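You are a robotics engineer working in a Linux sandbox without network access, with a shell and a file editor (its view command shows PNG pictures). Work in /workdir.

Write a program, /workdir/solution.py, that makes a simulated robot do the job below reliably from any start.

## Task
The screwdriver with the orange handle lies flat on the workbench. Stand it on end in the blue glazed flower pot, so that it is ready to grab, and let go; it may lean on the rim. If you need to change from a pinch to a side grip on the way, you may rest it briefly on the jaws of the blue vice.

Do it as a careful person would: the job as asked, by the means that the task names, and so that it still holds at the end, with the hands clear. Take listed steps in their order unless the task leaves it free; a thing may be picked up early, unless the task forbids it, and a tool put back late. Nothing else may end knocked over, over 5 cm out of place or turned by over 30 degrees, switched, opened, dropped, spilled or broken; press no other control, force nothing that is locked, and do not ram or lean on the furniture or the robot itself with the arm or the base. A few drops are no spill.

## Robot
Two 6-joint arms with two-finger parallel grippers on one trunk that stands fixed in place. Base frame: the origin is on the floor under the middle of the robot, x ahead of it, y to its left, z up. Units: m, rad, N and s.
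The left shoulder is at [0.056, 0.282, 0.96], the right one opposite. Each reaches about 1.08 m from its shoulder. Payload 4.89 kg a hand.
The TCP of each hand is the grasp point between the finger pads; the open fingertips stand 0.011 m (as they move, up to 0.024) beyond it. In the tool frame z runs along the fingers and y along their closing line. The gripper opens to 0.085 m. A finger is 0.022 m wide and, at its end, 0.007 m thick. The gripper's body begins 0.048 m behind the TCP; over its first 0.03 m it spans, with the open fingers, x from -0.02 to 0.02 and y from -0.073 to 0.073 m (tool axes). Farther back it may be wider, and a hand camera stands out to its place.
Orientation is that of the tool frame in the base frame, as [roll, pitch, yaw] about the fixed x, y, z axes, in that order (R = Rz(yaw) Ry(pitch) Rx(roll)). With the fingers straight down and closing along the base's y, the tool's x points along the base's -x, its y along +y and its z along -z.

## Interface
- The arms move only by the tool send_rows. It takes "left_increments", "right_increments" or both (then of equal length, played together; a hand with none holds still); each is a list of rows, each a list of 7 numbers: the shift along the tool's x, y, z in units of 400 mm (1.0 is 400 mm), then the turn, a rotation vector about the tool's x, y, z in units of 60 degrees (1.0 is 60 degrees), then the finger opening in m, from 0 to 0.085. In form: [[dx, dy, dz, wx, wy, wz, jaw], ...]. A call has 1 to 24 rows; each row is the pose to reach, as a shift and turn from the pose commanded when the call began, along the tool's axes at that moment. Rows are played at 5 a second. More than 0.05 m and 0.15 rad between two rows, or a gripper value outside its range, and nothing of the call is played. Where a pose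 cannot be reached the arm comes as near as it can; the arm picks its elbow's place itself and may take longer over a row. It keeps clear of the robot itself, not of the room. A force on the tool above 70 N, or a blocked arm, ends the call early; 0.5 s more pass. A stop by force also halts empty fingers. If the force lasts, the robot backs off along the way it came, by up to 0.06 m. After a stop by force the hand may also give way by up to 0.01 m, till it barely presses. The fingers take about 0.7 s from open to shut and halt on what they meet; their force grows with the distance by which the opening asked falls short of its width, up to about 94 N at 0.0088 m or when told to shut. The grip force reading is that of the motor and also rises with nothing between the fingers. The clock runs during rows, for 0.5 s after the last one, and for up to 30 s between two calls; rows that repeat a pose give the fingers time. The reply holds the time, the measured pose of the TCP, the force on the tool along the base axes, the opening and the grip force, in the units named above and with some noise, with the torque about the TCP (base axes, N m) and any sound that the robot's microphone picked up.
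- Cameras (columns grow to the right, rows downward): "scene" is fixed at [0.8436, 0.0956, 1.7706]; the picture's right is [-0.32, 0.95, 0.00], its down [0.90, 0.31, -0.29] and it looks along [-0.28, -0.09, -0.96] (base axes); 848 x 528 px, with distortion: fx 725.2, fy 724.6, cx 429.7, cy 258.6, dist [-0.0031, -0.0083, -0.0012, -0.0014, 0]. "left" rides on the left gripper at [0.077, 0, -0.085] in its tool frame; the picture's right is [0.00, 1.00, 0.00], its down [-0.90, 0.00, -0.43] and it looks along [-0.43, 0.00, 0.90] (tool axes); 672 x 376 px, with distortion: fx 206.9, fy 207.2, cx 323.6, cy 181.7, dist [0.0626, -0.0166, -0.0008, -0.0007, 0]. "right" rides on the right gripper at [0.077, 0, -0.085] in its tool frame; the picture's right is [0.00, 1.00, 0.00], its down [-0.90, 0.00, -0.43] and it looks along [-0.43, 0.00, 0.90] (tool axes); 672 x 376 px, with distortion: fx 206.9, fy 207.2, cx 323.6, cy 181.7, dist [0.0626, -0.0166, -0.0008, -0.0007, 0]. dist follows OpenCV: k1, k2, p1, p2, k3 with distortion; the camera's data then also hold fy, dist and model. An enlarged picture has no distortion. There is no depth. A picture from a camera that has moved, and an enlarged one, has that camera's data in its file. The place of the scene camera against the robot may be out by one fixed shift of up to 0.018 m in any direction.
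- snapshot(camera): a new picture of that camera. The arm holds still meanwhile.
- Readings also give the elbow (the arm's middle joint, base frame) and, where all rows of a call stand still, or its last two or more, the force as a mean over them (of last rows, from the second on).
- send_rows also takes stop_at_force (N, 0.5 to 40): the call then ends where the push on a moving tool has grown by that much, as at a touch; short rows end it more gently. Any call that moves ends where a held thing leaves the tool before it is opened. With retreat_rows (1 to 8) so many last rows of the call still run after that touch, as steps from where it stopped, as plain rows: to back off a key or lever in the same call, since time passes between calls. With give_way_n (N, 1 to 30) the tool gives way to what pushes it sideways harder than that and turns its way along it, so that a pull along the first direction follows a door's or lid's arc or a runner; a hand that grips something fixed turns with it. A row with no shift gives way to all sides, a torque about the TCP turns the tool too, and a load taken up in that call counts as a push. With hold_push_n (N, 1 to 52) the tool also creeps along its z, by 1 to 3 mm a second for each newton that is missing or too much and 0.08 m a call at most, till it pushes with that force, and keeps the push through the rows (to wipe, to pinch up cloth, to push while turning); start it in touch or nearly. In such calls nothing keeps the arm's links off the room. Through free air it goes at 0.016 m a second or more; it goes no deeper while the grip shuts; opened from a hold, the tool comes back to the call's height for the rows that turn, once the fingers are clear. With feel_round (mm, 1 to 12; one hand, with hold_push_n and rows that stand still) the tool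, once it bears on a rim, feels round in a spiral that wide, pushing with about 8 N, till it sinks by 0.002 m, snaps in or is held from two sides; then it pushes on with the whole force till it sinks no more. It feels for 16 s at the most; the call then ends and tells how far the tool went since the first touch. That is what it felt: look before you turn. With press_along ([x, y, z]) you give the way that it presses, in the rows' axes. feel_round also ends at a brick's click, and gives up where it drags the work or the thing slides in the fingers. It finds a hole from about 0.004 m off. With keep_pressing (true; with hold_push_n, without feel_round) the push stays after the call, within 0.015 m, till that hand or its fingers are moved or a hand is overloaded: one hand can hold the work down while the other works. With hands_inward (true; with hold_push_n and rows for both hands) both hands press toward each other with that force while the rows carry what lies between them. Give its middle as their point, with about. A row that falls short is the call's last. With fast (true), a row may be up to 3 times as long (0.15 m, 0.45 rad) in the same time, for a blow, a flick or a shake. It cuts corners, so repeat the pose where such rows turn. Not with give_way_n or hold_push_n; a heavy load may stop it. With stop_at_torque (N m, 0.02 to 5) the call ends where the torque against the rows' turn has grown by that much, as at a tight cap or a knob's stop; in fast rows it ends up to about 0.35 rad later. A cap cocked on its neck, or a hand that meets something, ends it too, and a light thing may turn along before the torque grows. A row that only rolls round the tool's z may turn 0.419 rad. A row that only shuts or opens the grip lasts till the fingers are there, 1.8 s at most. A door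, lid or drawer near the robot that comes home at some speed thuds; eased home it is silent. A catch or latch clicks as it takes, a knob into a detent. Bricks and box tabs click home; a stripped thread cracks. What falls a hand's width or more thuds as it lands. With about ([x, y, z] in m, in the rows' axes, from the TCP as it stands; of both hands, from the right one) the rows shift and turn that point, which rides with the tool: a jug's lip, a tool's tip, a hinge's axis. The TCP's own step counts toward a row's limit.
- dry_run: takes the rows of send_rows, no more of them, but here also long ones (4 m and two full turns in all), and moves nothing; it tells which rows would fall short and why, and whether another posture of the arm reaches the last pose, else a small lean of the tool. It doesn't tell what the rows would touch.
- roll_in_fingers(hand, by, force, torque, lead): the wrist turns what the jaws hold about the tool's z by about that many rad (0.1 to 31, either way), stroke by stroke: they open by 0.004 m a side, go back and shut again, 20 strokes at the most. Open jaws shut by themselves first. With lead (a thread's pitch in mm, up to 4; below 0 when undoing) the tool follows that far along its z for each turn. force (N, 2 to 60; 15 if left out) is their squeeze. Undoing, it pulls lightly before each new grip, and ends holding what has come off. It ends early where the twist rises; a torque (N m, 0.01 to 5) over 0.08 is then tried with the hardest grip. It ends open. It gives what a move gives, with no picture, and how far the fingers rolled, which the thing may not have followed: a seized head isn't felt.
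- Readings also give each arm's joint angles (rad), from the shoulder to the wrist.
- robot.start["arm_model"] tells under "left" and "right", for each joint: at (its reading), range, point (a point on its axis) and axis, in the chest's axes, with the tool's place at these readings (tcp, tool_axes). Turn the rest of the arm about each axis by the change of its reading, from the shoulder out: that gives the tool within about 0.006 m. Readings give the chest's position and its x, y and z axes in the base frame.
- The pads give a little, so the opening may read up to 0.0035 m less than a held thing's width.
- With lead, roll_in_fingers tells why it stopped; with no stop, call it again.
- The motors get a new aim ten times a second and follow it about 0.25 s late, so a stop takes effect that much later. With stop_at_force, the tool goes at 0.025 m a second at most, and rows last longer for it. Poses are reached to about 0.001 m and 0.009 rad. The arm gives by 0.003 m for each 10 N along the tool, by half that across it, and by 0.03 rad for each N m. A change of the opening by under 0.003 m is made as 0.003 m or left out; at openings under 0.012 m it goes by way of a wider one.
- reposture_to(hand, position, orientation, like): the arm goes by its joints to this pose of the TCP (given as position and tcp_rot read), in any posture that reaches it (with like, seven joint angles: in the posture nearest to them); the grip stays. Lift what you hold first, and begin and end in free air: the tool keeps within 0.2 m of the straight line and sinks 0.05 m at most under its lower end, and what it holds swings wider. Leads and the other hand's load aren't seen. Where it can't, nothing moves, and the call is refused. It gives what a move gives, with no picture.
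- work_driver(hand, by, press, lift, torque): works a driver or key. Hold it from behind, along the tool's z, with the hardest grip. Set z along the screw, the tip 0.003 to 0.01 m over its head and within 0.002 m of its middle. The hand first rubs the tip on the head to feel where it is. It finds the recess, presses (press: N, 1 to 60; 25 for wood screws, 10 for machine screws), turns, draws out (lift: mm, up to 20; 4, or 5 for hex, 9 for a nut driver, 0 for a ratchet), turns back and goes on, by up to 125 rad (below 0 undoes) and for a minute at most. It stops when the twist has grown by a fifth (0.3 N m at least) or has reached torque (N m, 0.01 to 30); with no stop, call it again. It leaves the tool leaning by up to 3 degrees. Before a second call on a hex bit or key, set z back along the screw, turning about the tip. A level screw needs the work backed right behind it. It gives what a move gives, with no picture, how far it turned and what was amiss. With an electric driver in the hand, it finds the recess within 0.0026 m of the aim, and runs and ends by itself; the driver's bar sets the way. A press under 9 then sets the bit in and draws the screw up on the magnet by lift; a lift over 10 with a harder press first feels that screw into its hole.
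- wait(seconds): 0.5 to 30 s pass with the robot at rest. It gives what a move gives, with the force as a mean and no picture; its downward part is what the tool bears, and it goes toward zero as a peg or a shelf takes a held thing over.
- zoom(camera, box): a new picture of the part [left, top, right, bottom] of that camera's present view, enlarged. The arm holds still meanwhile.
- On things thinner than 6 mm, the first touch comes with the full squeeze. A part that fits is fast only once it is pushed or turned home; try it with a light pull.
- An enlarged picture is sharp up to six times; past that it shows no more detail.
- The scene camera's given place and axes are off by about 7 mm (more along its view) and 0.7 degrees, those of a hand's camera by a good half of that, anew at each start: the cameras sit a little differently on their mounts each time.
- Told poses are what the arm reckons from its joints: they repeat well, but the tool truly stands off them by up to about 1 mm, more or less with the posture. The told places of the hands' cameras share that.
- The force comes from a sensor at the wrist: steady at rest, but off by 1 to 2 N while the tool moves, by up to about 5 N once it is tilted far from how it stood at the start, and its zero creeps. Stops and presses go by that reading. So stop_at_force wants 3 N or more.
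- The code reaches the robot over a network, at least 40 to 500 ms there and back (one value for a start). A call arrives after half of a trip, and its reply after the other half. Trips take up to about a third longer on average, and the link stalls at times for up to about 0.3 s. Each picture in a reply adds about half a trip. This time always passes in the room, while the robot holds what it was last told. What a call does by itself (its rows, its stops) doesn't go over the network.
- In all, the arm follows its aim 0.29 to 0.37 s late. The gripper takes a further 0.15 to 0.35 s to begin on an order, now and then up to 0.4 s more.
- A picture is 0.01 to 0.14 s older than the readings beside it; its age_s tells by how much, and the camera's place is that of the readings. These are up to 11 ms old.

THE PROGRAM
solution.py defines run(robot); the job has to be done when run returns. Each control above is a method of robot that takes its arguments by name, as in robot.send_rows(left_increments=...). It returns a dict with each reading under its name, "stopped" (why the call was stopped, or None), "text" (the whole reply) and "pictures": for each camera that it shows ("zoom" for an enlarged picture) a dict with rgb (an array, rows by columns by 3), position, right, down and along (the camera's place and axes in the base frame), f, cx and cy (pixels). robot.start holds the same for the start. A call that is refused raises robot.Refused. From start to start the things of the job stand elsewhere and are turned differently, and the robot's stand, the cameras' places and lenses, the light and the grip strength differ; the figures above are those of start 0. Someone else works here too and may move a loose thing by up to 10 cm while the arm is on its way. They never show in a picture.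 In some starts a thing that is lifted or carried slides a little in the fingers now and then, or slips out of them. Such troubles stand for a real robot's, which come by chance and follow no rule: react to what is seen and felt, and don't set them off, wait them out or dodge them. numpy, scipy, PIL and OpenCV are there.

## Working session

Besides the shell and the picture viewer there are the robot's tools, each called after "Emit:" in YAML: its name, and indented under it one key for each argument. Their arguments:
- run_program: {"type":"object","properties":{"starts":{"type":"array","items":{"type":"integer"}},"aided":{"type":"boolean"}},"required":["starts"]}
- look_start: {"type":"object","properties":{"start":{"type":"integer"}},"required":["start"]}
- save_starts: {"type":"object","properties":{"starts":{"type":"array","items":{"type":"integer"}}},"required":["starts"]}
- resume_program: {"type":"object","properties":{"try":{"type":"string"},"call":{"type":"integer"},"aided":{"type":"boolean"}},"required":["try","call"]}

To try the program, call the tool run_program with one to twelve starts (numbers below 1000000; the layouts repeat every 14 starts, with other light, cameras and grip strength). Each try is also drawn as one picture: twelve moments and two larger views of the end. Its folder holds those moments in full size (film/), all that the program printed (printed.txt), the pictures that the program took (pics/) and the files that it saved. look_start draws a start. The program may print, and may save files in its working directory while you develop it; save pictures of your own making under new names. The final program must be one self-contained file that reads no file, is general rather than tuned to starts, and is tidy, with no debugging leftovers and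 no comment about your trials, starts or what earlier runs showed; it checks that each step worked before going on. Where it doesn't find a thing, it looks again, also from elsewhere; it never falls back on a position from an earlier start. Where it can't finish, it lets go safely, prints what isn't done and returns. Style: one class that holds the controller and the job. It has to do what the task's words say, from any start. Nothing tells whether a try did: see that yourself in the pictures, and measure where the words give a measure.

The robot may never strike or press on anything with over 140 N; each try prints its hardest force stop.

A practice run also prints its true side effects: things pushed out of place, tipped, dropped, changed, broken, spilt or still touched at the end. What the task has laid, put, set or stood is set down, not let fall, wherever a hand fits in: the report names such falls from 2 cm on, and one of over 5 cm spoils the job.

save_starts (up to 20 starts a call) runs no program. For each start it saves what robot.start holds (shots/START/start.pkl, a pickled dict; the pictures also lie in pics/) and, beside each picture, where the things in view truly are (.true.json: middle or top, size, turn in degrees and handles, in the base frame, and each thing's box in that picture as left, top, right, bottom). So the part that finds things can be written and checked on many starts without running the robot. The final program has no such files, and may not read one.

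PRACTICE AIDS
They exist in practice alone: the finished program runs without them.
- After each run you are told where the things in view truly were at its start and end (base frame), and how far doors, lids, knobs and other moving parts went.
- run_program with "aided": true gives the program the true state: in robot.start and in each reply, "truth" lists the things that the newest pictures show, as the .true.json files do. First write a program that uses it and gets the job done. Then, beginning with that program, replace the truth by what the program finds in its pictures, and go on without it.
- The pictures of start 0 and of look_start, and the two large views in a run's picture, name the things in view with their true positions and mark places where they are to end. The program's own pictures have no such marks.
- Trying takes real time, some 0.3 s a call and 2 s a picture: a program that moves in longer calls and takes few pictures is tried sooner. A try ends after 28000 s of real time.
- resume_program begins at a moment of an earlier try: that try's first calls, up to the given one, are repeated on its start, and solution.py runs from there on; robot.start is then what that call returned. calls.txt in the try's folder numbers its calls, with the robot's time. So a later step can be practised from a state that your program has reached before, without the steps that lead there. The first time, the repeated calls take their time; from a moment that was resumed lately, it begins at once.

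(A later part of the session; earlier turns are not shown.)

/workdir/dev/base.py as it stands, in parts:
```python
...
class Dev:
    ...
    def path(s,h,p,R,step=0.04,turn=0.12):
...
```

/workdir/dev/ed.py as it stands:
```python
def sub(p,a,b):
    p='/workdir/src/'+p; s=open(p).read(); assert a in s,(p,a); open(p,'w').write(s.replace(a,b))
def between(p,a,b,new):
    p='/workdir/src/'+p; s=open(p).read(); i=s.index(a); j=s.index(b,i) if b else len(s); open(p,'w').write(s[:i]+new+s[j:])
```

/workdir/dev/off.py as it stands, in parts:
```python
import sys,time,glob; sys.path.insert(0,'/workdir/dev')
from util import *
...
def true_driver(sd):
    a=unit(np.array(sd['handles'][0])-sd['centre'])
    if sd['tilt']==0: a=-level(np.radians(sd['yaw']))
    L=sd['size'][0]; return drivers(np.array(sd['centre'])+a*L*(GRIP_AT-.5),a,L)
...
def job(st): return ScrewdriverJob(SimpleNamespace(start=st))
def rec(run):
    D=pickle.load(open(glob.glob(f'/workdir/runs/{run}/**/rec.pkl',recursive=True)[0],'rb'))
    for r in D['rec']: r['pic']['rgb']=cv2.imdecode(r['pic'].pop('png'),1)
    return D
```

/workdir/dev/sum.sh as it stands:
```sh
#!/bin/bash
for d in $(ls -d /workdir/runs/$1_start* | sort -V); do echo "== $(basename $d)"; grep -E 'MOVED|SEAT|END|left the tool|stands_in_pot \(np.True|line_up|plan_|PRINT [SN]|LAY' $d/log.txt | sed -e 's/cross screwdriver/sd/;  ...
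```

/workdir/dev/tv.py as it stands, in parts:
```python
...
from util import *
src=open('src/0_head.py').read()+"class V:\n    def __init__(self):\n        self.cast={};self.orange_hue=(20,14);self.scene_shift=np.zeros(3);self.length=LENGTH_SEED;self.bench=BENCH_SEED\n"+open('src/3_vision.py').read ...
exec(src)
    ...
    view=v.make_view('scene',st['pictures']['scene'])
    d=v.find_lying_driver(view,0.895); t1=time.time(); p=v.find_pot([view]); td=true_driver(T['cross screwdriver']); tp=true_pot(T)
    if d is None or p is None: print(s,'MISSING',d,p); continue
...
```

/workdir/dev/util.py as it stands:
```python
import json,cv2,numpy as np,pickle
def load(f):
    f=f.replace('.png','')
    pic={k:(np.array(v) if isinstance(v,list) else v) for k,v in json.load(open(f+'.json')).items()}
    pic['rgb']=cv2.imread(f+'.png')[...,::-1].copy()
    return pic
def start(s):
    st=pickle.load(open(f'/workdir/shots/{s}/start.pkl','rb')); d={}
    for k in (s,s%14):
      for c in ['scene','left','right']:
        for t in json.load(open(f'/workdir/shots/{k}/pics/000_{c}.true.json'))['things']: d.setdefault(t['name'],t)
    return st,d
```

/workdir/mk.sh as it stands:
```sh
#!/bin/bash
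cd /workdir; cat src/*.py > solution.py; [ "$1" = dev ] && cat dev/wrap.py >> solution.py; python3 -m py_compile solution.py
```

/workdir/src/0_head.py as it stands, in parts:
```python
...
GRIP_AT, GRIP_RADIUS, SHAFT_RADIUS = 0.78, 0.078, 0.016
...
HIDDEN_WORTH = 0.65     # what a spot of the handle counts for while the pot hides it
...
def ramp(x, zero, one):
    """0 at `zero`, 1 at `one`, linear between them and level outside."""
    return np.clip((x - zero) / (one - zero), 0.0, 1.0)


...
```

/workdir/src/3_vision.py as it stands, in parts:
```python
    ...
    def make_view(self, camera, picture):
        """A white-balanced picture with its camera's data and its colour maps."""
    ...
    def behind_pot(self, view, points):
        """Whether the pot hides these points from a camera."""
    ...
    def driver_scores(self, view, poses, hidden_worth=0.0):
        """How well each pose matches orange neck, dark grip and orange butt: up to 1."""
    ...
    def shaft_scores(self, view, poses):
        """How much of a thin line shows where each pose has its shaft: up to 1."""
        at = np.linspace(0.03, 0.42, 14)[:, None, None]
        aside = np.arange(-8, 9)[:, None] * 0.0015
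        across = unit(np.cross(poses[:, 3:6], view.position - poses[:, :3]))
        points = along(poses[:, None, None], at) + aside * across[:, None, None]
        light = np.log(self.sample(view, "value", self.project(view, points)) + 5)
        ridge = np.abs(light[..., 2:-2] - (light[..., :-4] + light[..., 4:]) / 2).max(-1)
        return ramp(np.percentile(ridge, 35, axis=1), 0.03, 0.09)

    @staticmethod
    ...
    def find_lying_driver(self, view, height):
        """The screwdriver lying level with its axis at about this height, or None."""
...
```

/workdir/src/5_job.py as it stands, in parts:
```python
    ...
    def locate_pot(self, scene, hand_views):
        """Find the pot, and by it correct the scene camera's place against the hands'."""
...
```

View /workdir/my/m.png

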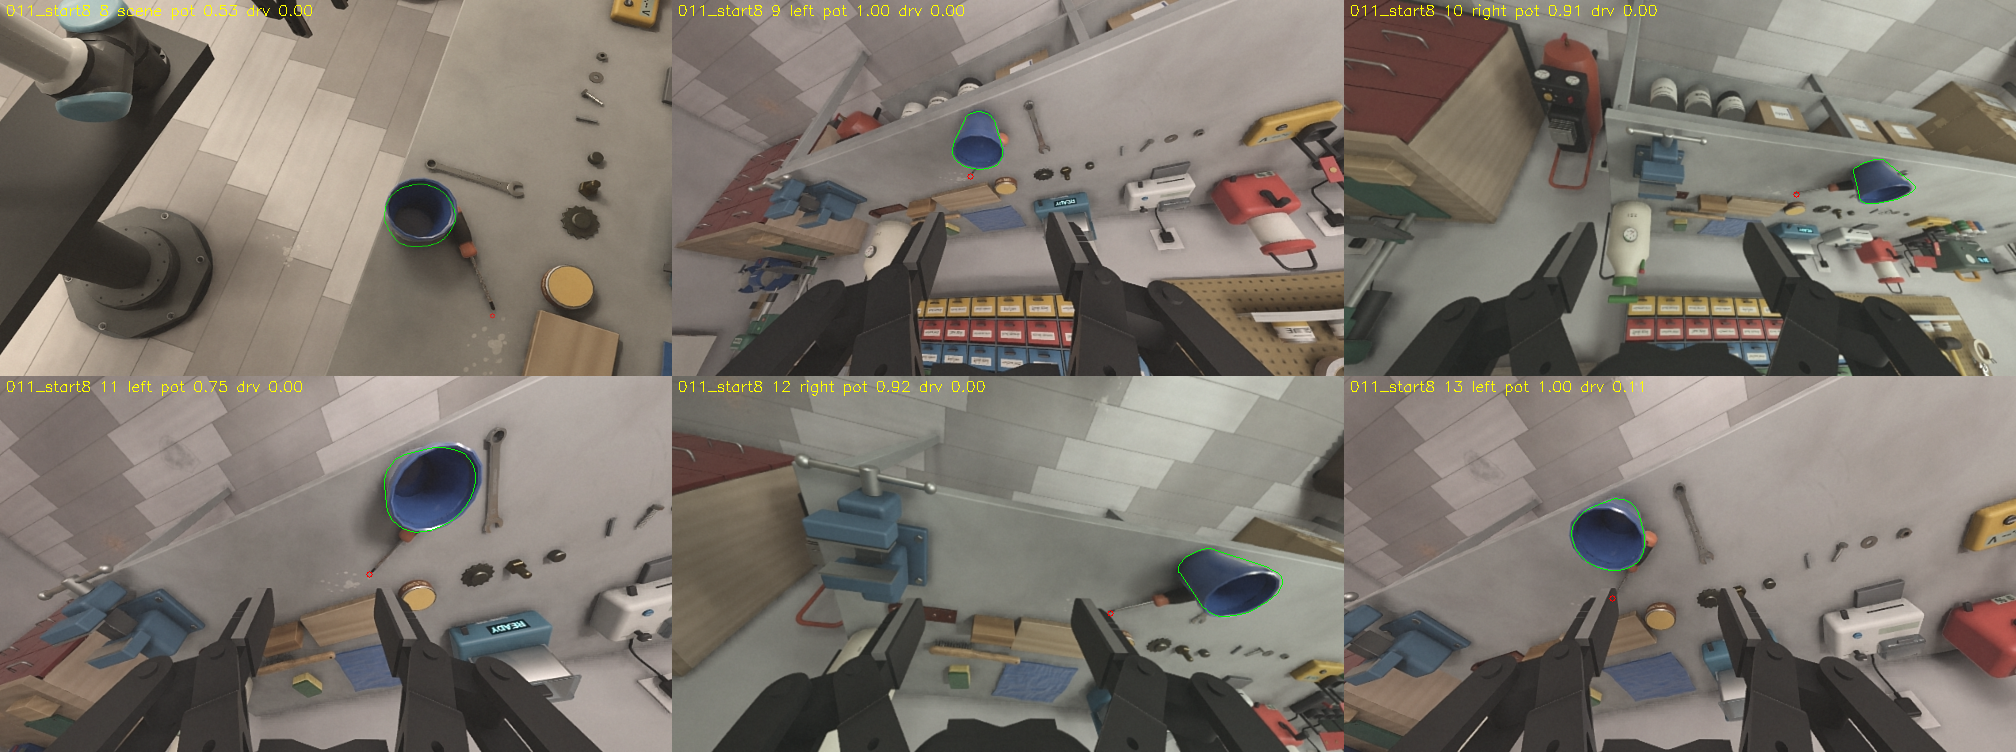

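```bash
cd /workdir/dev && cat > /tmp/e.py <<'EOF'
import sys; sys.path.insert(0,'/workdir/dev')
from ed import *
sub('3_vision.py','''        return ramp(np.percentile(ridge, 35, axis=1), 0.03, 0.09)
''','''        match = np.where(self.behind_pot(view, points).any(-1), 0.4, ramp(ridge, 0.03, 0.09))
        return np.percentile(match, 35, axis=1)
''')
EOF
python3 /tmp/e.py; cat > t8.py <<'EOF'
from off import *
D=rec('011_start8'); J=job(D['start'])
for r in D['rec'][:3]: J.make_view(r['cam'],r['pic'])
V=[J.make_view(r['cam'],r['pic']) for r in D['rec'][8:15]]
J.pot=J.locate_pot(V[0],V[1:3]); J.bench=J.pot[2]
t=true_driver(D['rec'][8]['T']['cross screwdriver']); J.length=t[6]; print(t)
for v in V:
    d=J.find_lying_driver(v,J.bench+GRIP_RADIUS*J.length)
    print(v.camera,d, d is not None and (J.driver_scores(v,d[None],HIDDEN_WORTH),J.shaft_scores(v,d[None])))
EOF
python3 t8.py
cd /workdir; sed -i 's/d=v.find_lying_driver(view,0.895); t1=time.time(); p=v.find_pot(\[view\]);/p=v.pot=v.find_pot([view]); t1=time.time(); d=v.find_lying_driver(view,0.895);/' dev/tv.py; (python3 dev/tv.py 0 30 > /tmp/a.txt & python3 dev/tv.py 30 60 > /tmp/b.txt; wait; cat /tmp/a.txt /tmp/b.txt)
```

```text
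[ 0.821  0.325  0.894 -0.671  0.742  0.     0.204]
scene [ 0.826  0.322  0.893 -0.667  0.745 -0.     0.207] (array([0.599], dtype=float32), array([1.], dtype=float32))
left None False
right [ 0.826  0.323  0.892 -0.664  0.747  0.     0.204] (array([0.559], dtype=float32), array([0.397], dtype=float32))
left [ 0.822  0.33   0.893 -0.665  0.747 -0.     0.206] (array([0.398], dtype=float32), array([1.], dtype=float32))
right [ 0.829  0.326  0.894 -0.567  0.824 -0.     0.204] (array([0.599], dtype=float32), array([0.623], dtype=float32))
left [ 0.821  0.326  0.893 -0.679  0.734 -0.     0.205] (array([0.502], dtype=float32), array([0.605], dtype=float32))
right [ 0.823  0.316  0.893 -0.713  0.701 -0.     0.205] (array([0.65], dtype=float32), array([1.], dtype=float32))
13 false driver [ 1.02 -0.49  0.89  0.53  0.85  0.    0.19] [0.30156425]
derr ang perr rel dscore shaft revshaft pscore hue t t
[[ 2.2   0.    4.56  0.78  0.9   0.56  0.    0.84 14.44  0.03  0.04]
 [ 6.34  0.04  6.58  1.67  0.93  1.    0.    0.86 15.4   0.03  0.07]
 [11.97  0.36 11.58  3.35  1.    1.    0.    0.9  20.43  0.05  0.13]
 [20.54  1.06 19.85  8.34  1.    1.    0.    0.98 23.05  0.07  0.31]
 [24.29  1.98 21.77  9.73  1.    1.    0.06  1.   25.61  0.09  0.41]]
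51 false driver [ 0.85 -0.67  0.9  -1.   -0.07  0.    0.2 ] [0.38184792]
derr ang perr rel dscore shaft revshaft pscore hue t t
[[ 1.16  0.02  2.23  1.08  0.83  0.43  0.    0.84 12.31  0.03  0.04]
 [ 5.83  0.3   5.86  1.51  0.93  0.85  0.    0.85 15.88  0.04  0.07]
 [14.47  0.75 14.23  3.48  1.    1.    0.    0.9  20.88  0.06  0.12]
 [22.86  1.45 24.32  8.07  1.    1.    0.    0.96 23.06  0.07  0.43]
 [40.4   2.7  43.31 15.97  1.    1.    0.04  1.   25.12  0.09  0.53]]
```

```bash
cd /workdir && ./mk.sh dev
```

```text
(no output)
```

Emit:
run_program:
  starts: [10,13,14,15,16,17,18,19,20,21,22,23]
  aided: true

```text
start 10: the program ran to its end; ended at 62 s after 34 calls; force stops 0; side effects: none; picture: runs/012_start10/film.png
truly, at the start (base frame, m): cross screwdriver middle [0.926, -0.008, 0.902], turned -68.0 degrees; blue pot top [0.77, -0.011, 0.892], turned 129.0 degrees; bench vice handle middle [0.724, -0.352, 0.942], turned to 0.0 degrees (shut 0.0, open 360.0); spanner middle [0.807, 0.25, 0.891], turned 6.0 degrees; glazed flower pot middle [0.77, -0.011, 0.932], turned 129.0 degrees; bench vice jaw middle [0.774, -0.346, 0.968], slid to 0.0 (shut -0.02, open 0.052)
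truly, at the end (base frame, m): cross screwdriver middle [0.796, -0.013, 0.97], turned 176.0 degrees; blue pot top [0.771, -0.011, 0.892], turned 130.0 degrees; bench vice handle middle [0.724, -0.352, 0.942], turned to 0.0 degrees (shut 0.0, open 360.0); bench vice jaw middle [0.774, -0.346, 0.968], slid to 0.0 (shut -0.02, open 0.052)
truly, parts that move: bench vice handle turns from 0 (shut) to 360 (open) degrees: 0 at the start, 0 to 0 on the way, 0 at the end; bench vice jaw slides from -20 (shut) to 52 (open) mm: 0 at the start, 0 to 0 on the way, 0 at the end; ultrasonic cleaner switch turns from 0 (shut) to 50 (open) degrees: -0 at the start, -0 to -0 on the way, -0 at the end
The screwdriver stands in the pot.

start 13: the program ran to its end; ended at 54 s after 48 calls; force stops 0; side effects: none; picture: runs/012_start13/film.png
truly, at the start (base frame, m): cross screwdriver middle [0.912, -0.152, 0.895], turned 4.0 degrees; blue pot top [0.919, -0.05, 0.885], turned -93.0 degrees; bench vice handle middle [0.764, -0.326, 0.935], turned to 0.0 degrees (shut 0.0, open 360.0); bench vice jaw middle [0.813, -0.321, 0.961], slid to 0.0 (shut -0.02, open 0.052)
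truly, at the end (base frame, m): cross screwdriver middle [0.995, -0.118, 0.895], turned 7.0 degrees; blue pot top [0.919, -0.05, 0.885], turned -93.0 degrees; bench vice handle middle [0.764, -0.326, 0.935], turned to 0.0 degrees (shut 0.0, open 360.0); bench vice jaw middle [0.813, -0.321, 0.961], slid to 0.0 (shut -0.02, open 0.052)
truly, parts that move: bench vice handle turns from 0 (shut) to 360 (open) degrees: 0 at the start, 0 to 0 on the way, 0 at the end; bench vice jaw slides from -20 (shut) to 52 (open) mm: 0 at the start, 0 to 0 on the way, 0 at the end; garden pressure sprayer relief button slides from 0 (shut) to 6 (open) mm: -0 at the start, -0 to -0 on the way, -0 at the end
Starting over: the screwdriver is no longer under the hand.
Starting over: no hand can get at the screwdriver.
Starting over: no hand can get at the screwdriver.
Starting over: no hand can get at the screwdriver.
Starting over: no hand can get at the screwdriver.
Starting over: no hand can get at the screwdriver.
Starting over: no hand can get at the screwdriver.
Starting over: no hand can get at the screwdriver.
Starting over: no hand can get at the screwdriver.
Starting over: no hand can get at the screwdriver.
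Not done: the screwdriver was not seen standing in the pot.

start 14: the program ran to its end; ended at 52 s after 35 calls; force stops 0; side effects: none; picture: runs/012_start14/film.png
truly, at the start (base frame, m): cross screwdriver middle [0.8, -0.149, 0.898], turned -84.0 degrees; blue pot top [0.745, 0.193, 0.888], turned 5.0 degrees; glazed flower pot middle [0.745, 0.193, 0.931], turned 5.0 degrees; spanner middle [0.787, 0.407, 0.887], turned 4.0 degrees; bench vice handle middle [0.697, -0.414, 0.938], turned to 0.0 degrees (shut 0.0, open 360.0)
truly, at the end (base frame, m): cross screwdriver middle [0.772, 0.194, 0.971], turned 180.0 degrees; blue pot top [0.746, 0.193, 0.888], turned 5.0 degrees; bench vice handle middle [0.697, -0.414, 0.938], turned to 0.0 degrees (shut 0.0, open 360.0); bench vice jaw middle [0.747, -0.41, 0.964], slid to 0.0 (shut -0.02, open 0.052)
truly, parts that move: bench vice handle turns from 0 (shut) to 360 (open) degrees: 0 at the start, 0 to 0 on the way, 0 at the end; bench vice jaw slides from -20 (shut) to 52 (open) mm: 0 at the start, 0 to 0 on the way, 0 at the end; ultrasonic cleaner switch turns from 0 (shut) to 50 (open) degrees: -0 at the start, -0 to -0 on the way, -0 at the end
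The screwdriver stands in the pot.

start 15: the program ran to its end; ended at 248 s after 131 calls; force stops 0; side effects: none; picture: runs/012_start15/film.png
truly, at the start (base frame, m): cross screwdriver middle [0.903, -0.301, 0.896], turned -14.0 degrees; blue pot top [0.799, -0.056, 0.886], turned -15.0 degrees; bench vice handle middle [0.722, -0.448, 0.936], turned to 0.0 degrees (shut 0.0, open 360.0); bench vice jaw middle [0.771, -0.448, 0.962], slid to 0.0 (shut -0.02, open 0.052); glazed flower pot middle [0.799, -0.056, 0.925], turned -15.0 degrees
truly, at the end (base frame, m): cross screwdriver middle [0.867, -0.051, 0.959], turned -171.0 degrees; blue pot top [0.799, -0.056, 0.886], turned -15.0 degrees; bench vice handle middle [0.722, -0.448, 0.936], turned to 0.0 degrees (shut 0.0, open 360.0); bench vice jaw middle [0.771, -0.448, 0.962], slid to 0.0 (shut -0.02, open 0.052)
truly, parts that move: bench vice handle turns from 0 (shut) to 360 (open) degrees: 0 at the start, 0 to 0 on the way, 0 at the end; bench vice jaw slides from -20 (shut) to 52 (open) mm: 0 at the start, 0 to 0 on the way, 0 at the end; garden pressure sprayer relief button slides from 0 (shut) to 6 (open) mm: -0 at the start, -0 to -0 on the way, -0 at the end
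Starting over: no hand can get at the screwdriver.
Starting over: the screwdriver is no longer where it lay.
Starting over: the screwdriver is no longer where it lay.
Starting over: no hand can get at the screwdriver.
Starting over: no hand can get at the screwdriver.
Starting over: the screwdriver is no longer where it lay.
Starting over: the screwdriver is no longer where it lay.
Starting over: the screwdriver is no longer where it lay.
Starting over: no hand can get at the screwdriver.
Not done: the screwdriver was not seen standing in the pot.

start 16: the program ran to its end; ended at 84 s after 56 calls; force stops 0; side effects: none; picture: runs/012_start16/film.png
truly, at the start (base frame, m): cross screwdriver middle [0.853, -0.215, 0.891], turned 13.0 degrees; blue pot top [0.967, 0.196, 0.881], turned -20.0 degrees; bench vice handle middle [0.689, -0.509, 0.932], turned to 0.0 degrees (shut 0.0, open 360.0); bench vice jaw middle [0.739, -0.514, 0.957], slid to 0.0 (shut -0.02, open 0.052)
truly, at the end (base frame, m): cross screwdriver middle [0.949, 0.171, 0.955], turned 64.0 degrees; blue pot top [0.966, 0.196, 0.881], turned -21.0 degrees; bench vice handle middle [0.689, -0.509, 0.932], turned to 0.0 degrees (shut 0.0, open 360.0); bench vice jaw middle [0.739, -0.514, 0.957], slid to 0.0 (shut -0.02, open 0.052)
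truly, parts that move: bench vice handle turns from 0 (shut) to 360 (open) degrees: 0 at the start, 0 to 0 on the way, 0 at the end; bench vice jaw slides from -20 (shut) to 52 (open) mm: 0 at the start, 0 to 0 on the way, 0 at the end; ultrasonic cleaner switch turns from 0 (shut) to 50 (open) degrees: -0 at the start, -0 to -0 on the way, -0 at the end; ultrasonic cleaner lid turns from 0 (shut) to 95 (open) degrees: -0 at the start, -0 to -0 on the way, -0 at the end
Starting over: the screwdriver slipped out of the fingers.
The screwdriver stands in the pot.

start 17: the program ran to its end; ended at 85 s after 51 calls; force stops 0; side effects: none; picture: runs/012_start17/film.png
truly, at the start (base frame, m): cross screwdriver middle [0.745, -0.09, 0.901], turned -93.0 degrees; blue pot top [0.79, 0.108, 0.891], turned 51.0 degrees; glazed flower pot middle [0.79, 0.108, 0.931], turned 51.0 degrees; spanner middle [0.856, 0.31, 0.89], turned -4.0 degrees
truly, at the end (base frame, m): cross screwdriver middle [0.814, 0.11, 0.968], turned -176.0 degrees; blue pot top [0.789, 0.108, 0.891], turned 51.0 degrees; bench vice handle middle [0.65, -0.5, 0.942], turned to 0.0 degrees (shut 0.0, open 360.0); bench vice jaw middle [0.7, -0.504, 0.967], slid to 0.0 (shut -0.02, open 0.052)
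truly, parts that move: bench vice handle turns from 0 (shut) to 360 (open) degrees: 0 at the start, 0 to 0 on the way, 0 at the end; bench vice jaw slides from -20 (shut) to 52 (open) mm: 0 at the start, 0 to 0 on the way, 0 at the end; ultrasonic cleaner switch turns from 0 (shut) to 50 (open) degrees: -0 at the start, -0 to -0 on the way, -0 at the end
Starting over: the screwdriver slipped out of the fingers.
The screwdriver stands in the pot.

start 18: the program ran to its end; ended at 73 s after 44 calls; force stops 0; side effects: none; picture: runs/012_start18/film.png
truly, at the start (base frame, m): cross screwdriver middle [0.798, -0.151, 0.902], turned -13.0 degrees; blue pot top [0.839, -0.039, 0.893], turned -9.0 degrees; bench vice handle middle [0.628, -0.505, 0.943], turned to 0.0 degrees (shut 0.0, open 360.0); bench vice jaw middle [0.677, -0.51, 0.969], slid to 0.0 (shut -0.02, open 0.052); spanner middle [0.84, 0.114, 0.892], turned -6.0 degrees; glazed flower pot middle [0.839, -0.039, 0.932], turned -9.0 degrees
truly, at the end (base frame, m): cross screwdriver middle [0.863, -0.045, 0.971], turned 148.0 degrees; blue pot top [0.839, -0.039, 0.893], turned -9.0 degrees; bench vice jaw middle [0.677, -0.51, 0.969], slid to 0.0 (shut -0.02, open 0.052); bench vice handle middle [0.628, -0.505, 0.943], turned to 0.0 degrees (shut 0.0, open 360.0)
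truly, parts that move: bench vice handle turns from 0 (shut) to 360 (open) degrees: 0 at the start, 0 to 0 on the way, 0 at the end; bench vice jaw slides from -20 (shut) to 52 (open) mm: 0 at the start, 0 to 0 on the way, 0 at the end; ultrasonic cleaner switch turns from 0 (shut) to 50 (open) degrees: -0 at the start, -0 to -0 on the way, -0 at the end
Starting over: the screwdriver is no longer under the hand.
The screwdriver stands in the pot.

start 19: the program ran to its end; ended at 60 s after 46 calls; force stops 0; side effects: none; picture: runs/012_start19/film.png
truly, at the start (base frame, m): cross screwdriver middle [0.904, -0.31, 0.902], turned -61.0 degrees; blue pot top [0.829, -0.115, 0.892], turned -139.0 degrees; bench vice handle middle [0.703, -0.461, 0.942], turned to 0.0 degrees (shut 0.0, open 360.0); bench vice jaw middle [0.752, -0.466, 0.968], slid to 0.0 (shut -0.02, open 0.052); glazed flower pot middle [0.829, -0.115, 0.932], turned -139.0 degrees
truly, at the end (base frame, m): cross screwdriver middle [0.854, -0.114, 0.97], turned 178.0 degrees; blue pot top [0.829, -0.115, 0.892], turned -139.0 degrees; bench vice handle middle [0.703, -0.461, 0.942], turned to 0.0 degrees (shut 0.0, open 360.0); bench vice jaw middle [0.752, -0.466, 0.968], slid to 0.0 (shut -0.02, open 0.052)
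truly, parts that move: bench vice handle turns from 0 (shut) to 360 (open) degrees: 0 at the start, 0 to 0 on the way, 0 at the end; bench vice jaw slides from -20 (shut) to 52 (open) mm: 0 at the start, 0 to 0 on the way, 0 at the end
Starting over: the screwdriver is no longer under the hand.
The screwdriver stands in the pot.

start 20: the program ran to its end; ended at 165 s after 105 calls; force stops 0; side effects: none; picture: runs/012_start20/film.png
truly, at the start (base frame, m): cross screwdriver middle [0.903, -0.103, 0.892], turned 94.0 degrees; blue pot top [0.756, 0.337, 0.882], turned 15.0 degrees; glazed flower pot middle [0.756, 0.337, 0.923], turned 15.0 degrees; spanner middle [0.831, 0.453, 0.881], turned 4.0 degrees; bench vice handle middle [0.732, -0.363, 0.933], turned to 0.0 degrees (shut 0.0, open 360.0); bench vice jaw middle [0.781, -0.359, 0.958], slid to 0.0 (shut -0.02, open 0.052)
truly, at the end (base frame, m): cross screwdriver middle [0.785, 0.34, 0.959], turned 179.0 degrees; blue pot top [0.758, 0.336, 0.882], turned 14.0 degrees; bench vice handle middle [0.732, -0.363, 0.933], turned to 0.0 degrees (shut 0.0, open 360.0); bench vice jaw middle [0.781, -0.359, 0.958], slid to 0.0 (shut -0.02, open 0.052); glazed flower pot middle [0.758, 0.336, 0.923], turned 14.0 degrees
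truly, parts that move: bench vice handle turns from 0 (shut) to 360 (open) degrees: 0 at the start, 0 to 0 on the way, 0 at the end; bench vice jaw slides from -20 (shut) to 52 (open) mm: 0 at the start, 0 to 0 on the way, 0 at the end; garden pressure sprayer relief button slides from 0 (shut) to 6 (open) mm: -0 at the start, -0 to -0 on the way, -0 at the end; garden pressure sprayer pump handle slides from 0 (shut) to 140 (open) mm: -0 at the start, -0 to -0 on the way, -0 at the end; ultrasonic cleaner switch turns from 0 (shut) to 50 (open) degrees: -0 at the start, -0 to -0 on the way, -0 at the end
Starting over: the screwdriver is no longer under the hand.
Starting over: the screwdriver slipped out of the fingers.
Starting over: the screwdriver slipped out of the fingers.
Starting over: the pot can't be reached with this grip.
The screwdriver stands in the pot.

start 21: the program ran to its end; ended at 114 s after 70 calls; force stops 0; side effects: none; picture: runs/012_start21/film.png
truly, at the start (base frame, m): cross screwdriver middle [0.926, -0.115, 0.891], turned 15.0 degrees; blue pot top [0.912, 0.172, 0.881], turned 110.0 degrees; bench vice handle middle [0.771, -0.338, 0.931], turned to 0.0 degrees (shut 0.0, open 360.0); bench vice jaw middle [0.821, -0.333, 0.957], slid to 0.0 (shut -0.02, open 0.052)
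truly, at the end (base frame, m): cross screwdriver middle [0.898, 0.152, 0.958], turned 67.0 degrees; blue pot top [0.912, 0.172, 0.881], turned 110.0 degrees; bench vice handle middle [0.771, -0.338, 0.931], turned to 0.0 degrees (shut 0.0, open 360.0); bench vice jaw middle [0.821, -0.333, 0.957], slid to 0.0 (shut -0.02, open 0.052)
truly, parts that move: bench vice handle turns from 0 (shut) to 360 (open) degrees: 0 at the start, 0 to 0 on the way, 0 at the end; bench vice jaw slides from -20 (shut) to 52 (open) mm: 0 at the start, 0 to 0 on the way, 0 at the end; garden pressure sprayer relief button slides from 0 (shut) to 6 (open) mm: -0 at the start, -0 to -0 on the way, -0 at the end; ultrasonic cleaner switch turns from 0 (shut) to 50 (open) degrees: -0 at the start, -0 to -0 on the way, -0 at the end
Starting over: the screwdriver slipped out of the fingers.
Starting over: the screwdriver slipped out of the fingers.
The screwdriver stands in the pot.

start 22: the program ran to its end; ended at 81 s after 46 calls; force stops 0; side effects: none; picture: runs/012_start22/film.png
truly, at the start (base frame, m): cross screwdriver middle [0.793, 0.139, 0.894], turned -27.0 degrees; blue pot top [0.748, 0.308, 0.884], turned 175.0 degrees; glazed flower pot middle [0.748, 0.308, 0.926], turned 175.0 degrees; spanner middle [0.808, 0.44, 0.883], turned 6.0 degrees
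truly, at the end (base frame, m): cross screwdriver middle [0.774, 0.307, 0.967], turned 177.0 degrees; blue pot top [0.748, 0.308, 0.884], turned 175.0 degrees; bench vice handle middle [0.743, -0.35, 0.934], turned to 0.0 degrees (shut 0.0, open 360.0); bench vice jaw middle [0.793, -0.345, 0.96], slid to 0.0 (shut -0.02, open 0.052); glazed flower pot middle [0.748, 0.308, 0.926], turned 175.0 degrees
truly, parts that move: bench vice handle turns from 0 (shut) to 360 (open) degrees: 0 at the start, 0 to 0 on the way, 0 at the end; bench vice jaw slides from -20 (shut) to 52 (open) mm: 0 at the start, 0 to 0 on the way, 0 at the end; ultrasonic cleaner switch turns from 0 (shut) to 50 (open) degrees: -0 at the start, -0 to -0 on the way, -0 at the end
Starting over: the screwdriver is no longer under the hand.
The screwdriver stands in the pot.

start 23: the program ran to its end; ended at 195 s after 114 calls; force stops 0; side effects: none; picture: runs/012_start23/film.png
truly, at the start (base frame, m): cross screwdriver middle [0.859, -0.339, 0.904], turned 0.0 degrees; blue pot top [0.906, 0.065, 0.894], turned 83.0 degrees; bench vice handle middle [0.717, -0.481, 0.944], turned to 0.0 degrees (shut 0.0, open 360.0); glazed flower pot middle [0.906, 0.065, 0.934], turned 83.0 degrees; bench vice jaw middle [0.766, -0.482, 0.97], slid to 0.0 (shut -0.02, open 0.052)
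truly, at the end (base frame, m): cross screwdriver middle [0.932, -0.386, 0.904], turned 2.0 degrees; blue pot top [0.906, 0.065, 0.894], turned 83.0 degrees; bench vice handle middle [0.717, -0.481, 0.944], turned to 0.0 degrees (shut 0.0, open 360.0); bench vice jaw middle [0.766, -0.482, 0.97], slid to 0.0 (shut -0.02, open 0.052)
truly, parts that move: bench vice handle turns from 0 (shut) to 360 (open) degrees: 0 at the start, 0 to 0 on the way, 0 at the end; bench vice jaw slides from -20 (shut) to 52 (open) mm: 0 at the start, 0 to 0 on the way, 0 at the end
Starting over: the screwdriver is no longer under the hand.
Starting over: no hand can get at the screwdriver.
Starting over: no hand can get at the screwdriver.
Starting over: no hand can get at the screwdriver.
Starting over: no hand can get at the screwdriver.
Starting over: no hand can get at the screwdriver.
Starting over: no hand can get at the screwdriver.
Starting over: no hand can get at the screwdriver.
Starting over: no hand can get at the screwdriver.
Starting over: no hand can get at the screwdriver.
Not done: the screwdriver was not seen standing in the pot.
```

```bash
cd /workdir && dev/sum.sh 012 24; cut -c1-200 runs/012_start13/log.txt | head -40
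```

```text
== 012_start10
plan_grip (0.12, 'left', 0.78, ([40., 0.]));line_up [0. 0.];SEAT lean 26 tip [-10.9 -2. 9.5];ok (([0.71, 0.99, 0.61, 0.91]), ([357, 24, 3, 357])));END lean 42 tip [-39.8 1.6 11. ];
== 012_start13
plan_grip (1.55, 'left', 0.78, ([40., 0.]));MOVED sd [0.912, -0.152, 0.895] [0.995, -0.118, 0.895] 4.0 7.0;: the screwdriver is no longer under the hand.;plan_grip None;: no hand can get at the screwdriver.;plan_grip None;: no hand can get at the screwdriver.;plan_grip None;: no hand can get at the screwdriver.;plan_grip None;: no hand can get at the screwdriver.;plan_grip None;: no hand can get at the screwdriver.;plan_grip None;: no hand can get at the screwdriver.;plan_grip None;: no hand can get at the screwdriver.;plan_grip None;: no hand can get at the screwdriver.;plan_grip None;: no hand can get at the screwdriver.;PRINT Not done: the screwdriver was not seen standing in the pot.;END lean 90 tip [171.3 -56.3 15. ];
== 012_start14
plan_grip (0.1, 'left', 0.78, ([40., 0.]));line_up [0. 0.];SEAT lean 26 tip [-11.9 0. 10.4];ok (([0.86, 0.92, 0.61, 0.98]), ([ 9, 30, 357, 357])));END lean 43 tip [-43.4 1. 13.3];
== 012_start15
plan_grip (0.72, 'right', 0.78, ([40., 0.]));line_up [0. 0.];SEAT lean 24 tip [-7.9 -1.8 8.4];plan_grip (0.63, 'right', 0.78, ([30., 0.]));plan_grip None;: no hand can get at the screwdriver.;plan_grip (0.63, 'right', 0.78, ([30., 0.]));: the screwdriver is no longer where it lay.;plan_grip None;plan_fetching (1.3, 'right', 0.4, ([ 0., 180.]));: the screwdriver is no longer where it lay.;plan_grip None;plan_fetching (1.4, 'right', 0.4, ([ 15., 180.]));plan_grip None;: no hand can get at the screwdriver.;plan_grip None;plan_fetching (1.4, 'right', 0.4, ([ 15., 180.]));plan_grip None;: no hand can get at the screwdriver.;plan_grip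 None;plan_fetching (1.4, 'right', 0.4, ([ 0., 180.]));: the screwdriver is no longer where it lay.;plan_grip (0.63, 'right', 0.78, ([30., 0.]));: the screwdriver is no longer where it lay.;
== 012_start16
plan_grip (3.14, 'right', 0.78, ([40., 0.])); #19 t26.8 r n24 [0.8735, -0.2024, 0.9689] w0.0088 f2 F[-0.5, 1.1, 0.3] stopped in row 5 (right hand): the held thing left the to;: the screwdriver slipped out of the fingers.;MOVED sd [0.873, -0.248, 0.917] [0.903, -0.22, 0.891] 11.0 20.0;plan_grip (2.38, 'right', 0.78, ([40., 0.]));line_up [255. 120.];SEAT lean 28 tip [ 7.7 16.5 3.8];ok (([0.88, 0.96, 0.02, 0.87]), ([249, 243, 243, 249])));END lean 34 tip [ 6.6 23.9 -0.8];
== 012_start17
plan_grip (1.86, 'left', 0.78, ([10., 0.])); #16 t27.1 l n5 [0.7862, -0.032, 0.9406] w0.0000 f58 F[-0.4, -0.4, 0.7] stopped in row 5 (left hand): the held thing left the too;: the screwdriver slipped out of the fingers.;MOVED sd [0.745, -0.09, 0.901] [0.78, -0.089, 0.901] -93.0 -94.0;plan_grip (1.95, 'left', 0.78, ([10., 0.]));line_up [0. 0.];SEAT lean 28 tip [-13.8 -2.8 9.7];ok (([0.94, 0.95, 0.33, 0.84]), ([ 6, 6, 15, 3])));END lean 43 tip [-39.7 -1.6 11.9];
== 012_start18
plan_grip (0.17, 'right', 0.78, ([40., 0.]));MOVED sd [0.798, -0.151, 0.902] [0.816, -0.213, 0.902] -13.0 -18.0;: the screwdriver is no longer under the hand.;plan_grip (0.17, 'right', 0.78, ([40., 0.]));line_up [330. 20.];SEAT lean 26 tip [-7.5 6.8 9.7];ok (([0.97, 0.9 , 0. , 0.87]), ([330, 327, 282, 324])));END lean 41 tip [-27.8 27.9 11.6];
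== 012_start19
plan_grip (1.72, 'right', 0.78, ([10., 0.]));MOVED sd [0.904, -0.31, 0.902] [0.957, -0.318, 0.902] -61.0 -58.0;: the screwdriver is no longer under the hand.;plan_grip (0.82, 'right', 0.78, ([30., 0.]));line_up [0. 0.];SEAT lean 26 tip [-7.7 0. 10. ];ok (([0.7 , 0.91, 0.46, 0.94]), ([ 3, 45, 345, 6])));END lean 42 tip [-39.5 2.8 11.3];
== 012_start20
plan_grip (2.5, 'right', 0.78, ([20., 0.]));MOVED sd [0.903, -0.103, 0.892] [0.848, -0.131, 0.892] 94.0 94.0;: the screwdriver is no longer under the hand.;plan_grip (2.77, 'right', 0.78, ([10., 0.])); #30 t40.6 r n23 [0.9137, -0.0267, 0.9581] w0.0000 f13 F[-0.2, 0.0, -0.2] stopped in row 7 (right hand): the held thing left the ;: the screwdriver slipped out of the fingers.;MOVED sd [0.887, -0.131, 0.917] [0.957, 0.015, 0.889] 96.0 138.0;plan_grip None;plan_fetching (1.67, 'left', 0.4, ([ 30., 180.]));LAY_DOWN; #48 t72.3 l n9 [0.8627, 0.1494, 0.9436] w0.0000 f53 F[-1.1, -1.8, -0.1] stopped in row 8 (left hand): the held thing left the to;: the screwdriver slipped out of the fingers.;MOVED sd [0.922, 0.019, 0.914] [0.892, 0.093, 0.889] 138.0 109.0;plan_grip None;plan_fetching (1.42, 'left', 0.4, ([ 15., 180.]));LAY_DOWN;SEAT lean 88 tip [ 148.3 -129.3 10.4];: the pot can't be reached with this grip.;plan_grip (0.12, 'left', 0.78, ([40., 0.]));line_up [0. 0.];SEAT lean 18 tip [ 6.7 10.3 6.4];ok (([0.78, 0.99, 0.55, 0.98]), ([15, 6, 0, 3])));END lean 37 tip [-30.6 5.8 4.6];
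== 012_start21
plan_grip (1.87, 'left', 0.78, ([40., 5.])); #16 t25.1 l n4 [0.8624, -0.1133, 0.9264] w0.0220 f0 F[0.0, 0.4, -1.0] stopped in row 4 (left hand): the held thing left the tool;: the screwdriver slipped out of the fingers.;MOVED sd [0.926, -0.115, 0.891] [0.924, -0.095, 0.891] 15.0 12.0;plan_grip (0.49, 'left', 0.78, ([40., 0.])); #35 t56.8 l n24 [0.8929, -0.0277, 1.0025] w0.0072 f2 F[0.0, 0.6, -1.0] stopped in row 5 (left hand): the held thing left the too;: the screwdriver slipped out of the fingers.;MOVED sd [0.924, -0.056, 0.916] [0.932, 0.053, 0.888] 13.0 -20.0;plan_grip (5.82, 'right', 0.78, ([50., -5.]));line_up [300. 80.];SEAT lean 21 tip [22. 8.2 1.9];ok (([0.89, 0.86, 0. , 0.46]), ([249, 234, 0, 243])));END lean 42 tip [ 9.6 38. 11.3];
== 012_start22
plan_grip (1.71, 'left', 0.78, ([40., 0.]));MOVED sd [0.793, 0.139, 0.894] [0.818, 0.058, 0.894] -27.0 -31.0;: the screwdriver is no longer under the hand.;plan_grip (0.52, 'left', 0.78, ([40., 0.]));line_up [0. 0.];SEAT lean 25 tip [-11.4 0. 9.7];ok (([0.99, 0.97, 0.68, 1. ]), ([354, 0, 348, 0])));END lean 44 tip [-44.3 2.6 14.1];
== 012_start23
plan_grip (2.54, 'right', 0.78, ([40., -5.]));MOVED sd [0.859, -0.339, 0.904] [0.932, -0.386, 0.904] 0.0 2.0;: the screwdriver is no longer under the hand.;plan_grip None;plan_fetching (6.5, 'right', 0.4, ([15., 0.]));plan_grip None;: no hand can get at the screwdriver.;plan_grip None;plan_fetching (6.45, 'right', 0.4, ([15., 0.]));plan_grip None;: no hand can get at the screwdriver.;plan_grip None;plan_fetching (6.48, 'right', 0.4, ([15., 0.]));plan_grip None;: no hand can get at the screwdriver.;plan_grip None;plan_fetching (6.81, 'right', 0.28, ([15., 0.]));plan_grip None;: no hand can get at the screwdriver.;plan_grip None;plan_fetching (6.47, 'right', 0.4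, ([15., 0.]));plan_grip None;: no hand can get at the screwdriver.;plan_grip None;
SURVEY
  #1 t2.4 l n8 [0.5201, 0.4199, 1.2506] w0.0851 f0 F[0.7, 0.4, 1.0]  
  #2 t4.6 r n6 [0.519, -0.4199, 1.2497] w0.0851 f0 F[0.8, 0.4, 0.8]  
  #3 pic 0 scene
  #4 pic 1 left
  #5 pic 2 right
locate_pot err [11.  -7.9 -5.8  0.4] shift [12.3 -4.6  0. ]
stands_in_pot (np.False_, (array([0., 0., 0.], dtype=float32), array([0, 0, 0])))
PICK_UP
find_lying_driver grip err [ 8.7 -9.6 -5.5] tip err [10.4 -9.7 -5.5] dL 2.2
plan_grip (1.55, 'left', 0.78, array([40.,  0.]))
  #6 t12.6 l n24 [0.8598, -0.167, 1.0214] w0.0851 f0 F[1.3, 0.8, 0.6]  
  #7 pic 3 left
find_lying_driver grip err [-2.5 -2.6 -5. ] tip err [ 3.2 -2.8 -5. ] dL 7.3
follow_pot err [ 0.3  0.7 -4.5  0.7]
  #8 t15.2 l n5 [0.8488, -0.1595, 0.9466] w0.0583 f0 F[0.8, 0.3, 1.0]  
MOVED cross screwdriver [0.912, -0.152, 0.895] [0.995, -0.118, 0.895] 4.0 7.0
  #9 pic 4 left
PRINT Starting over: the screwdriver is no longer under the hand.
GET_CLEAR
  #10 t16.9 l n1 [0.8488, -0.1595, 0.9465] w0.0583 f0 F[1.0, 0.4, 1.2]  
  #11 t19.4 l n8 [0.849, -0.1593, 1.0565] w0.0583 f0 F[1.2, 0.7, -0.3]  
SURVEY
  #12 t25.2 l n24 [0.52, 0.4199, 1.2503] w0.0583 f0 F[1.3, 0.9, 0.6]  
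  #13 pic 5 scene
  #14 pic 6 left
  #15 pic 7 right
locate_pot err [10.4 -8.4 -5.9  0.1] shift [11.8 -5.   0. ]
stands_in_pot (np.False_, (array([0., 0., 0.], dtype=float32), array([0, 0, 0])))
PICK_UP
find_lying_driver grip err [ 8.5 -9.2 -5.6] tip err [11.1 -9.8 -5.6] dL 3.2
plan_grip None
PRINT Starting over: no hand can get at the screwdriver.
GET_CLEAR
  #16 t28.4 l n1 [0.5199, 0.42, 1.2503] w0.0583 f0 F[0.9, 0.8, 0.5]  
SURVEY
  #17 pic 8 scene
  #18 pic 9 left
  #19 pic 10 right
locate_pot err [10.3 -8.6 -5.9  0.1] shift [11.7 -5.1  0. ]
```

```bash
cd /workdir && cut -c1-220 runs/012_start15/log.txt | head -70
```

```text
SURVEY
  #1 t3.2 l n12 [0.5191, 0.4202, 1.2498] w0.0852 f0 F[0.3, 0.3, -0.4]  
  #2 t5.3 r n6 [0.5202, -0.4199, 1.2496] w0.0852 f0 F[0.7, 1.3, -0.3]  
  #3 pic 0 scene
  #4 pic 1 left
  #5 pic 2 right
locate_pot err [-3.7 -6.8  1.6 -0.1] shift [ 12.4 -16.3  -0. ]
stands_in_pot (np.False_, (array([0., 0., 0.], dtype=float32), array([0, 0, 0])))
PICK_UP
find_lying_driver grip err [-5.1 -6.3  1.7] tip err [-4.6 -7.1  1.7] dL 0.8
plan_grip (0.72, 'right', 0.78, array([40.,  0.]))
  #6 t12.0 r n21 [0.8407, -0.2934, 1.0295] w0.0852 f0 F[0.1, 0.9, 1.3]  
  #7 pic 3 right
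find_lying_driver grip err [ 0.4  2.7 -0.2] tip err [-1.3  1.6 -0.2] dL -1.8
  #8 pic 4 left
follow_pot err [-3.7 -6.8  1.6 -0.6]
  #9 t14.7 r n5 [0.8462, -0.2839, 0.9527] w0.0580 f0 F[0.3, 0.6, 1.9]  
  #10 pic 5 right
  #11 t17.2 r n7 [0.8462, -0.2841, 0.9182] w0.0580 f0 F[0.1, 1.0, 1.4]  
  #12 pic 6 right
  #13 t20.5 r n15 [0.8466, -0.2843, 0.9029] w0.0585 f0 F[1.2, 0.5, 1.9] stopped in row 11 (right hand): TOUCH 
  #14 t21.7 r n2 [0.8464, -0.2845, 0.9073] w0.0585 f0 F[0.5, 1.4, 0.7]  
  #15 t24.8 r n6 [0.8463, -0.2846, 0.9075] w0.0316 f35 F[0.6, 1.4, 0.6]  
  #16 t25.9 r n1 [0.8463, -0.2846, 0.9075] w0.0316 f35 F[0.8, 1.4, 0.6]  
  #17 t27.8 r n5 [0.8461, -0.2444, 0.9326] w0.0316 f35 F[0.0, -0.1, -0.2]  
  #18 pic 7 right
follow_held None est [-4.3 -3.1 15.7] 38.6 true [-2.6 -0.5 13. ] 40.0 grip err [ 1.1  2.4 -3.2] tip err [1.1 1.6 0.4] dL 0.4 pot err [-3.7 -6.8  1.6 -0.6]
SET_IN_POT
  #19 t33.4 r n22 [0.8346, -0.0598, 1.1483] w0.0316 f35 F[0.8, 0.6, -0.1]  
  #20 pic 8 right
follow_held None est [-4.4 -2.6 16.1] 37.6 true [-3.3 -0.3 13.2] 40.1 grip err [ 1.9 -2.3 -2.4] tip err [-3.3 -0.8  1.1] dL 0.4 pot err [-3.7 -6.8  1.6 -0.6]
follow_pot err [ 1.7 -2.2  1.8 -0.4]
line_up [0. 0.]
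  #21 t35.2 r n3 [0.8395, -0.0556, 1.1485] w0.0316 f35 F[0.2, 1.1, 0.3]  
  #22 pic 9 right
follow_held None est [-4.5 -2.8 15.9] 36.9 true [-3.6  0.3 13.2] 39.5 grip err [ 2.2 -3.  -2. ] tip err [-4.2 -0.1  0.7] dL 0.4 pot err [ 1.7 -2.2  1.8 -0.4]
  #23 t38.8 r n12 [0.8397, -0.0553, 1.0905] w0.0316 f35 F[0.3, 0.5, 0.2]  
  #24 pic 10 right
follow_held None est [-4.4 -2.8 15.9] 37.3 true [-3.9  0.  13.3] 39.2 grip err [ 1.8 -2.7 -2.1] tip err [-3.  -0.  -0.2] dL 0.4 pot err [ 1.5 -1.7  2.2 -0.4]
  #25 t41.8 r n9 [0.8399, -0.0555, 1.0495] w0.0316 f35 F[0.0, 1.1, 0.5]  
  #26 pic 11 right
follow_held None est [-3.9 -2.4 16.1] 38.5 true [-3.4  0.3 14. ] 39.6 grip err [ 1.6 -2.7 -1.5] tip err [-1.2 -1.2 -0.6] dL 0.4 pot err [ 2.1 -1.7 -0.9  0.1]
  #27 t45.5 r n24 [0.842, -0.0557, 1.0349] w0.0316 f35 F[0.0, 1.3, 1.8] stopped in row 12 (right hand): TOUCH 
  #28 pic 12 right
LET_GO  est [-3.9 -2.4 16.1] 38.5 true [-2.9  0.5 13. ] 40.7 grip err [ 2.5 -2.9 -2.3] tip err [-2.9 -0.7 -0.2] dL 0.4 pot err [ 3.  -2.  -3.7  0.4]
SEAT lean 24 tip [-7.9 -1.8  8.4]
  #29 t49.8 r n10 [0.842, -0.0558, 1.0348] w0.0700 f0 F[0.0, 1.8, 1.3]  
  #30 t52.1 r n7 [0.8159, -0.056, 1.139] w0.0700 f0 F[0.1, 0.4, 0.1]  
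MOVED cross screwdriver [0.829, -0.056, 0.976] [0.867, -0.051, 0.959] -177.0 -171.0
  #31 pic 13 right
SURVEY
  #32 t56.3 r n15 [0.5207, -0.4202, 1.2505] w0.0700 f0 F[-0.1, 0.4, 0.0]  
  #33 pic 14 scene
  #34 pic 15 left
  #35 pic 16 right
locate_pot err [-4.  -6.9  2.5 -0.5] shift [ 12.5 -16.1  -0. ]
stands_in_pot (np.False_, (array([0., 0., 0., 0.], dtype=float32), array([0, 0, 0, 0])))
PICK_UP
find_lying_driver None
find_lying_driver None
find_lying_driver None
  #36 t61.5 l n10 [0.6998, 0.17, 1.19] w0.0852 f0 F[-0.4, 0.2, -0.1]  
  #37 pic 17 left
find_lying_driver None
  #38 t64.9 l n10 [0.5193, 0.42, 1.2496] w0.0852 f0 F[0.2, -0.3, -0.3]  
  #39 t67.8 r n10 [0.7002, -0.1703, 1.1901] w0.0700 f0 F[-0.2, -0.2, 0.5]  
  #40 pic 18 right
find_lying_driver None
  #41 t71.1 r n10 [0.5206, -0.42, 1.2507] w0.0700 f0 F[1.2, 1.2, 0.2]  
  #42 t74.2 l n6 [0.6983, 0.4215, 1.1902] w0.0852 f0 F[-0.1, -0.4, -0.4]  
```

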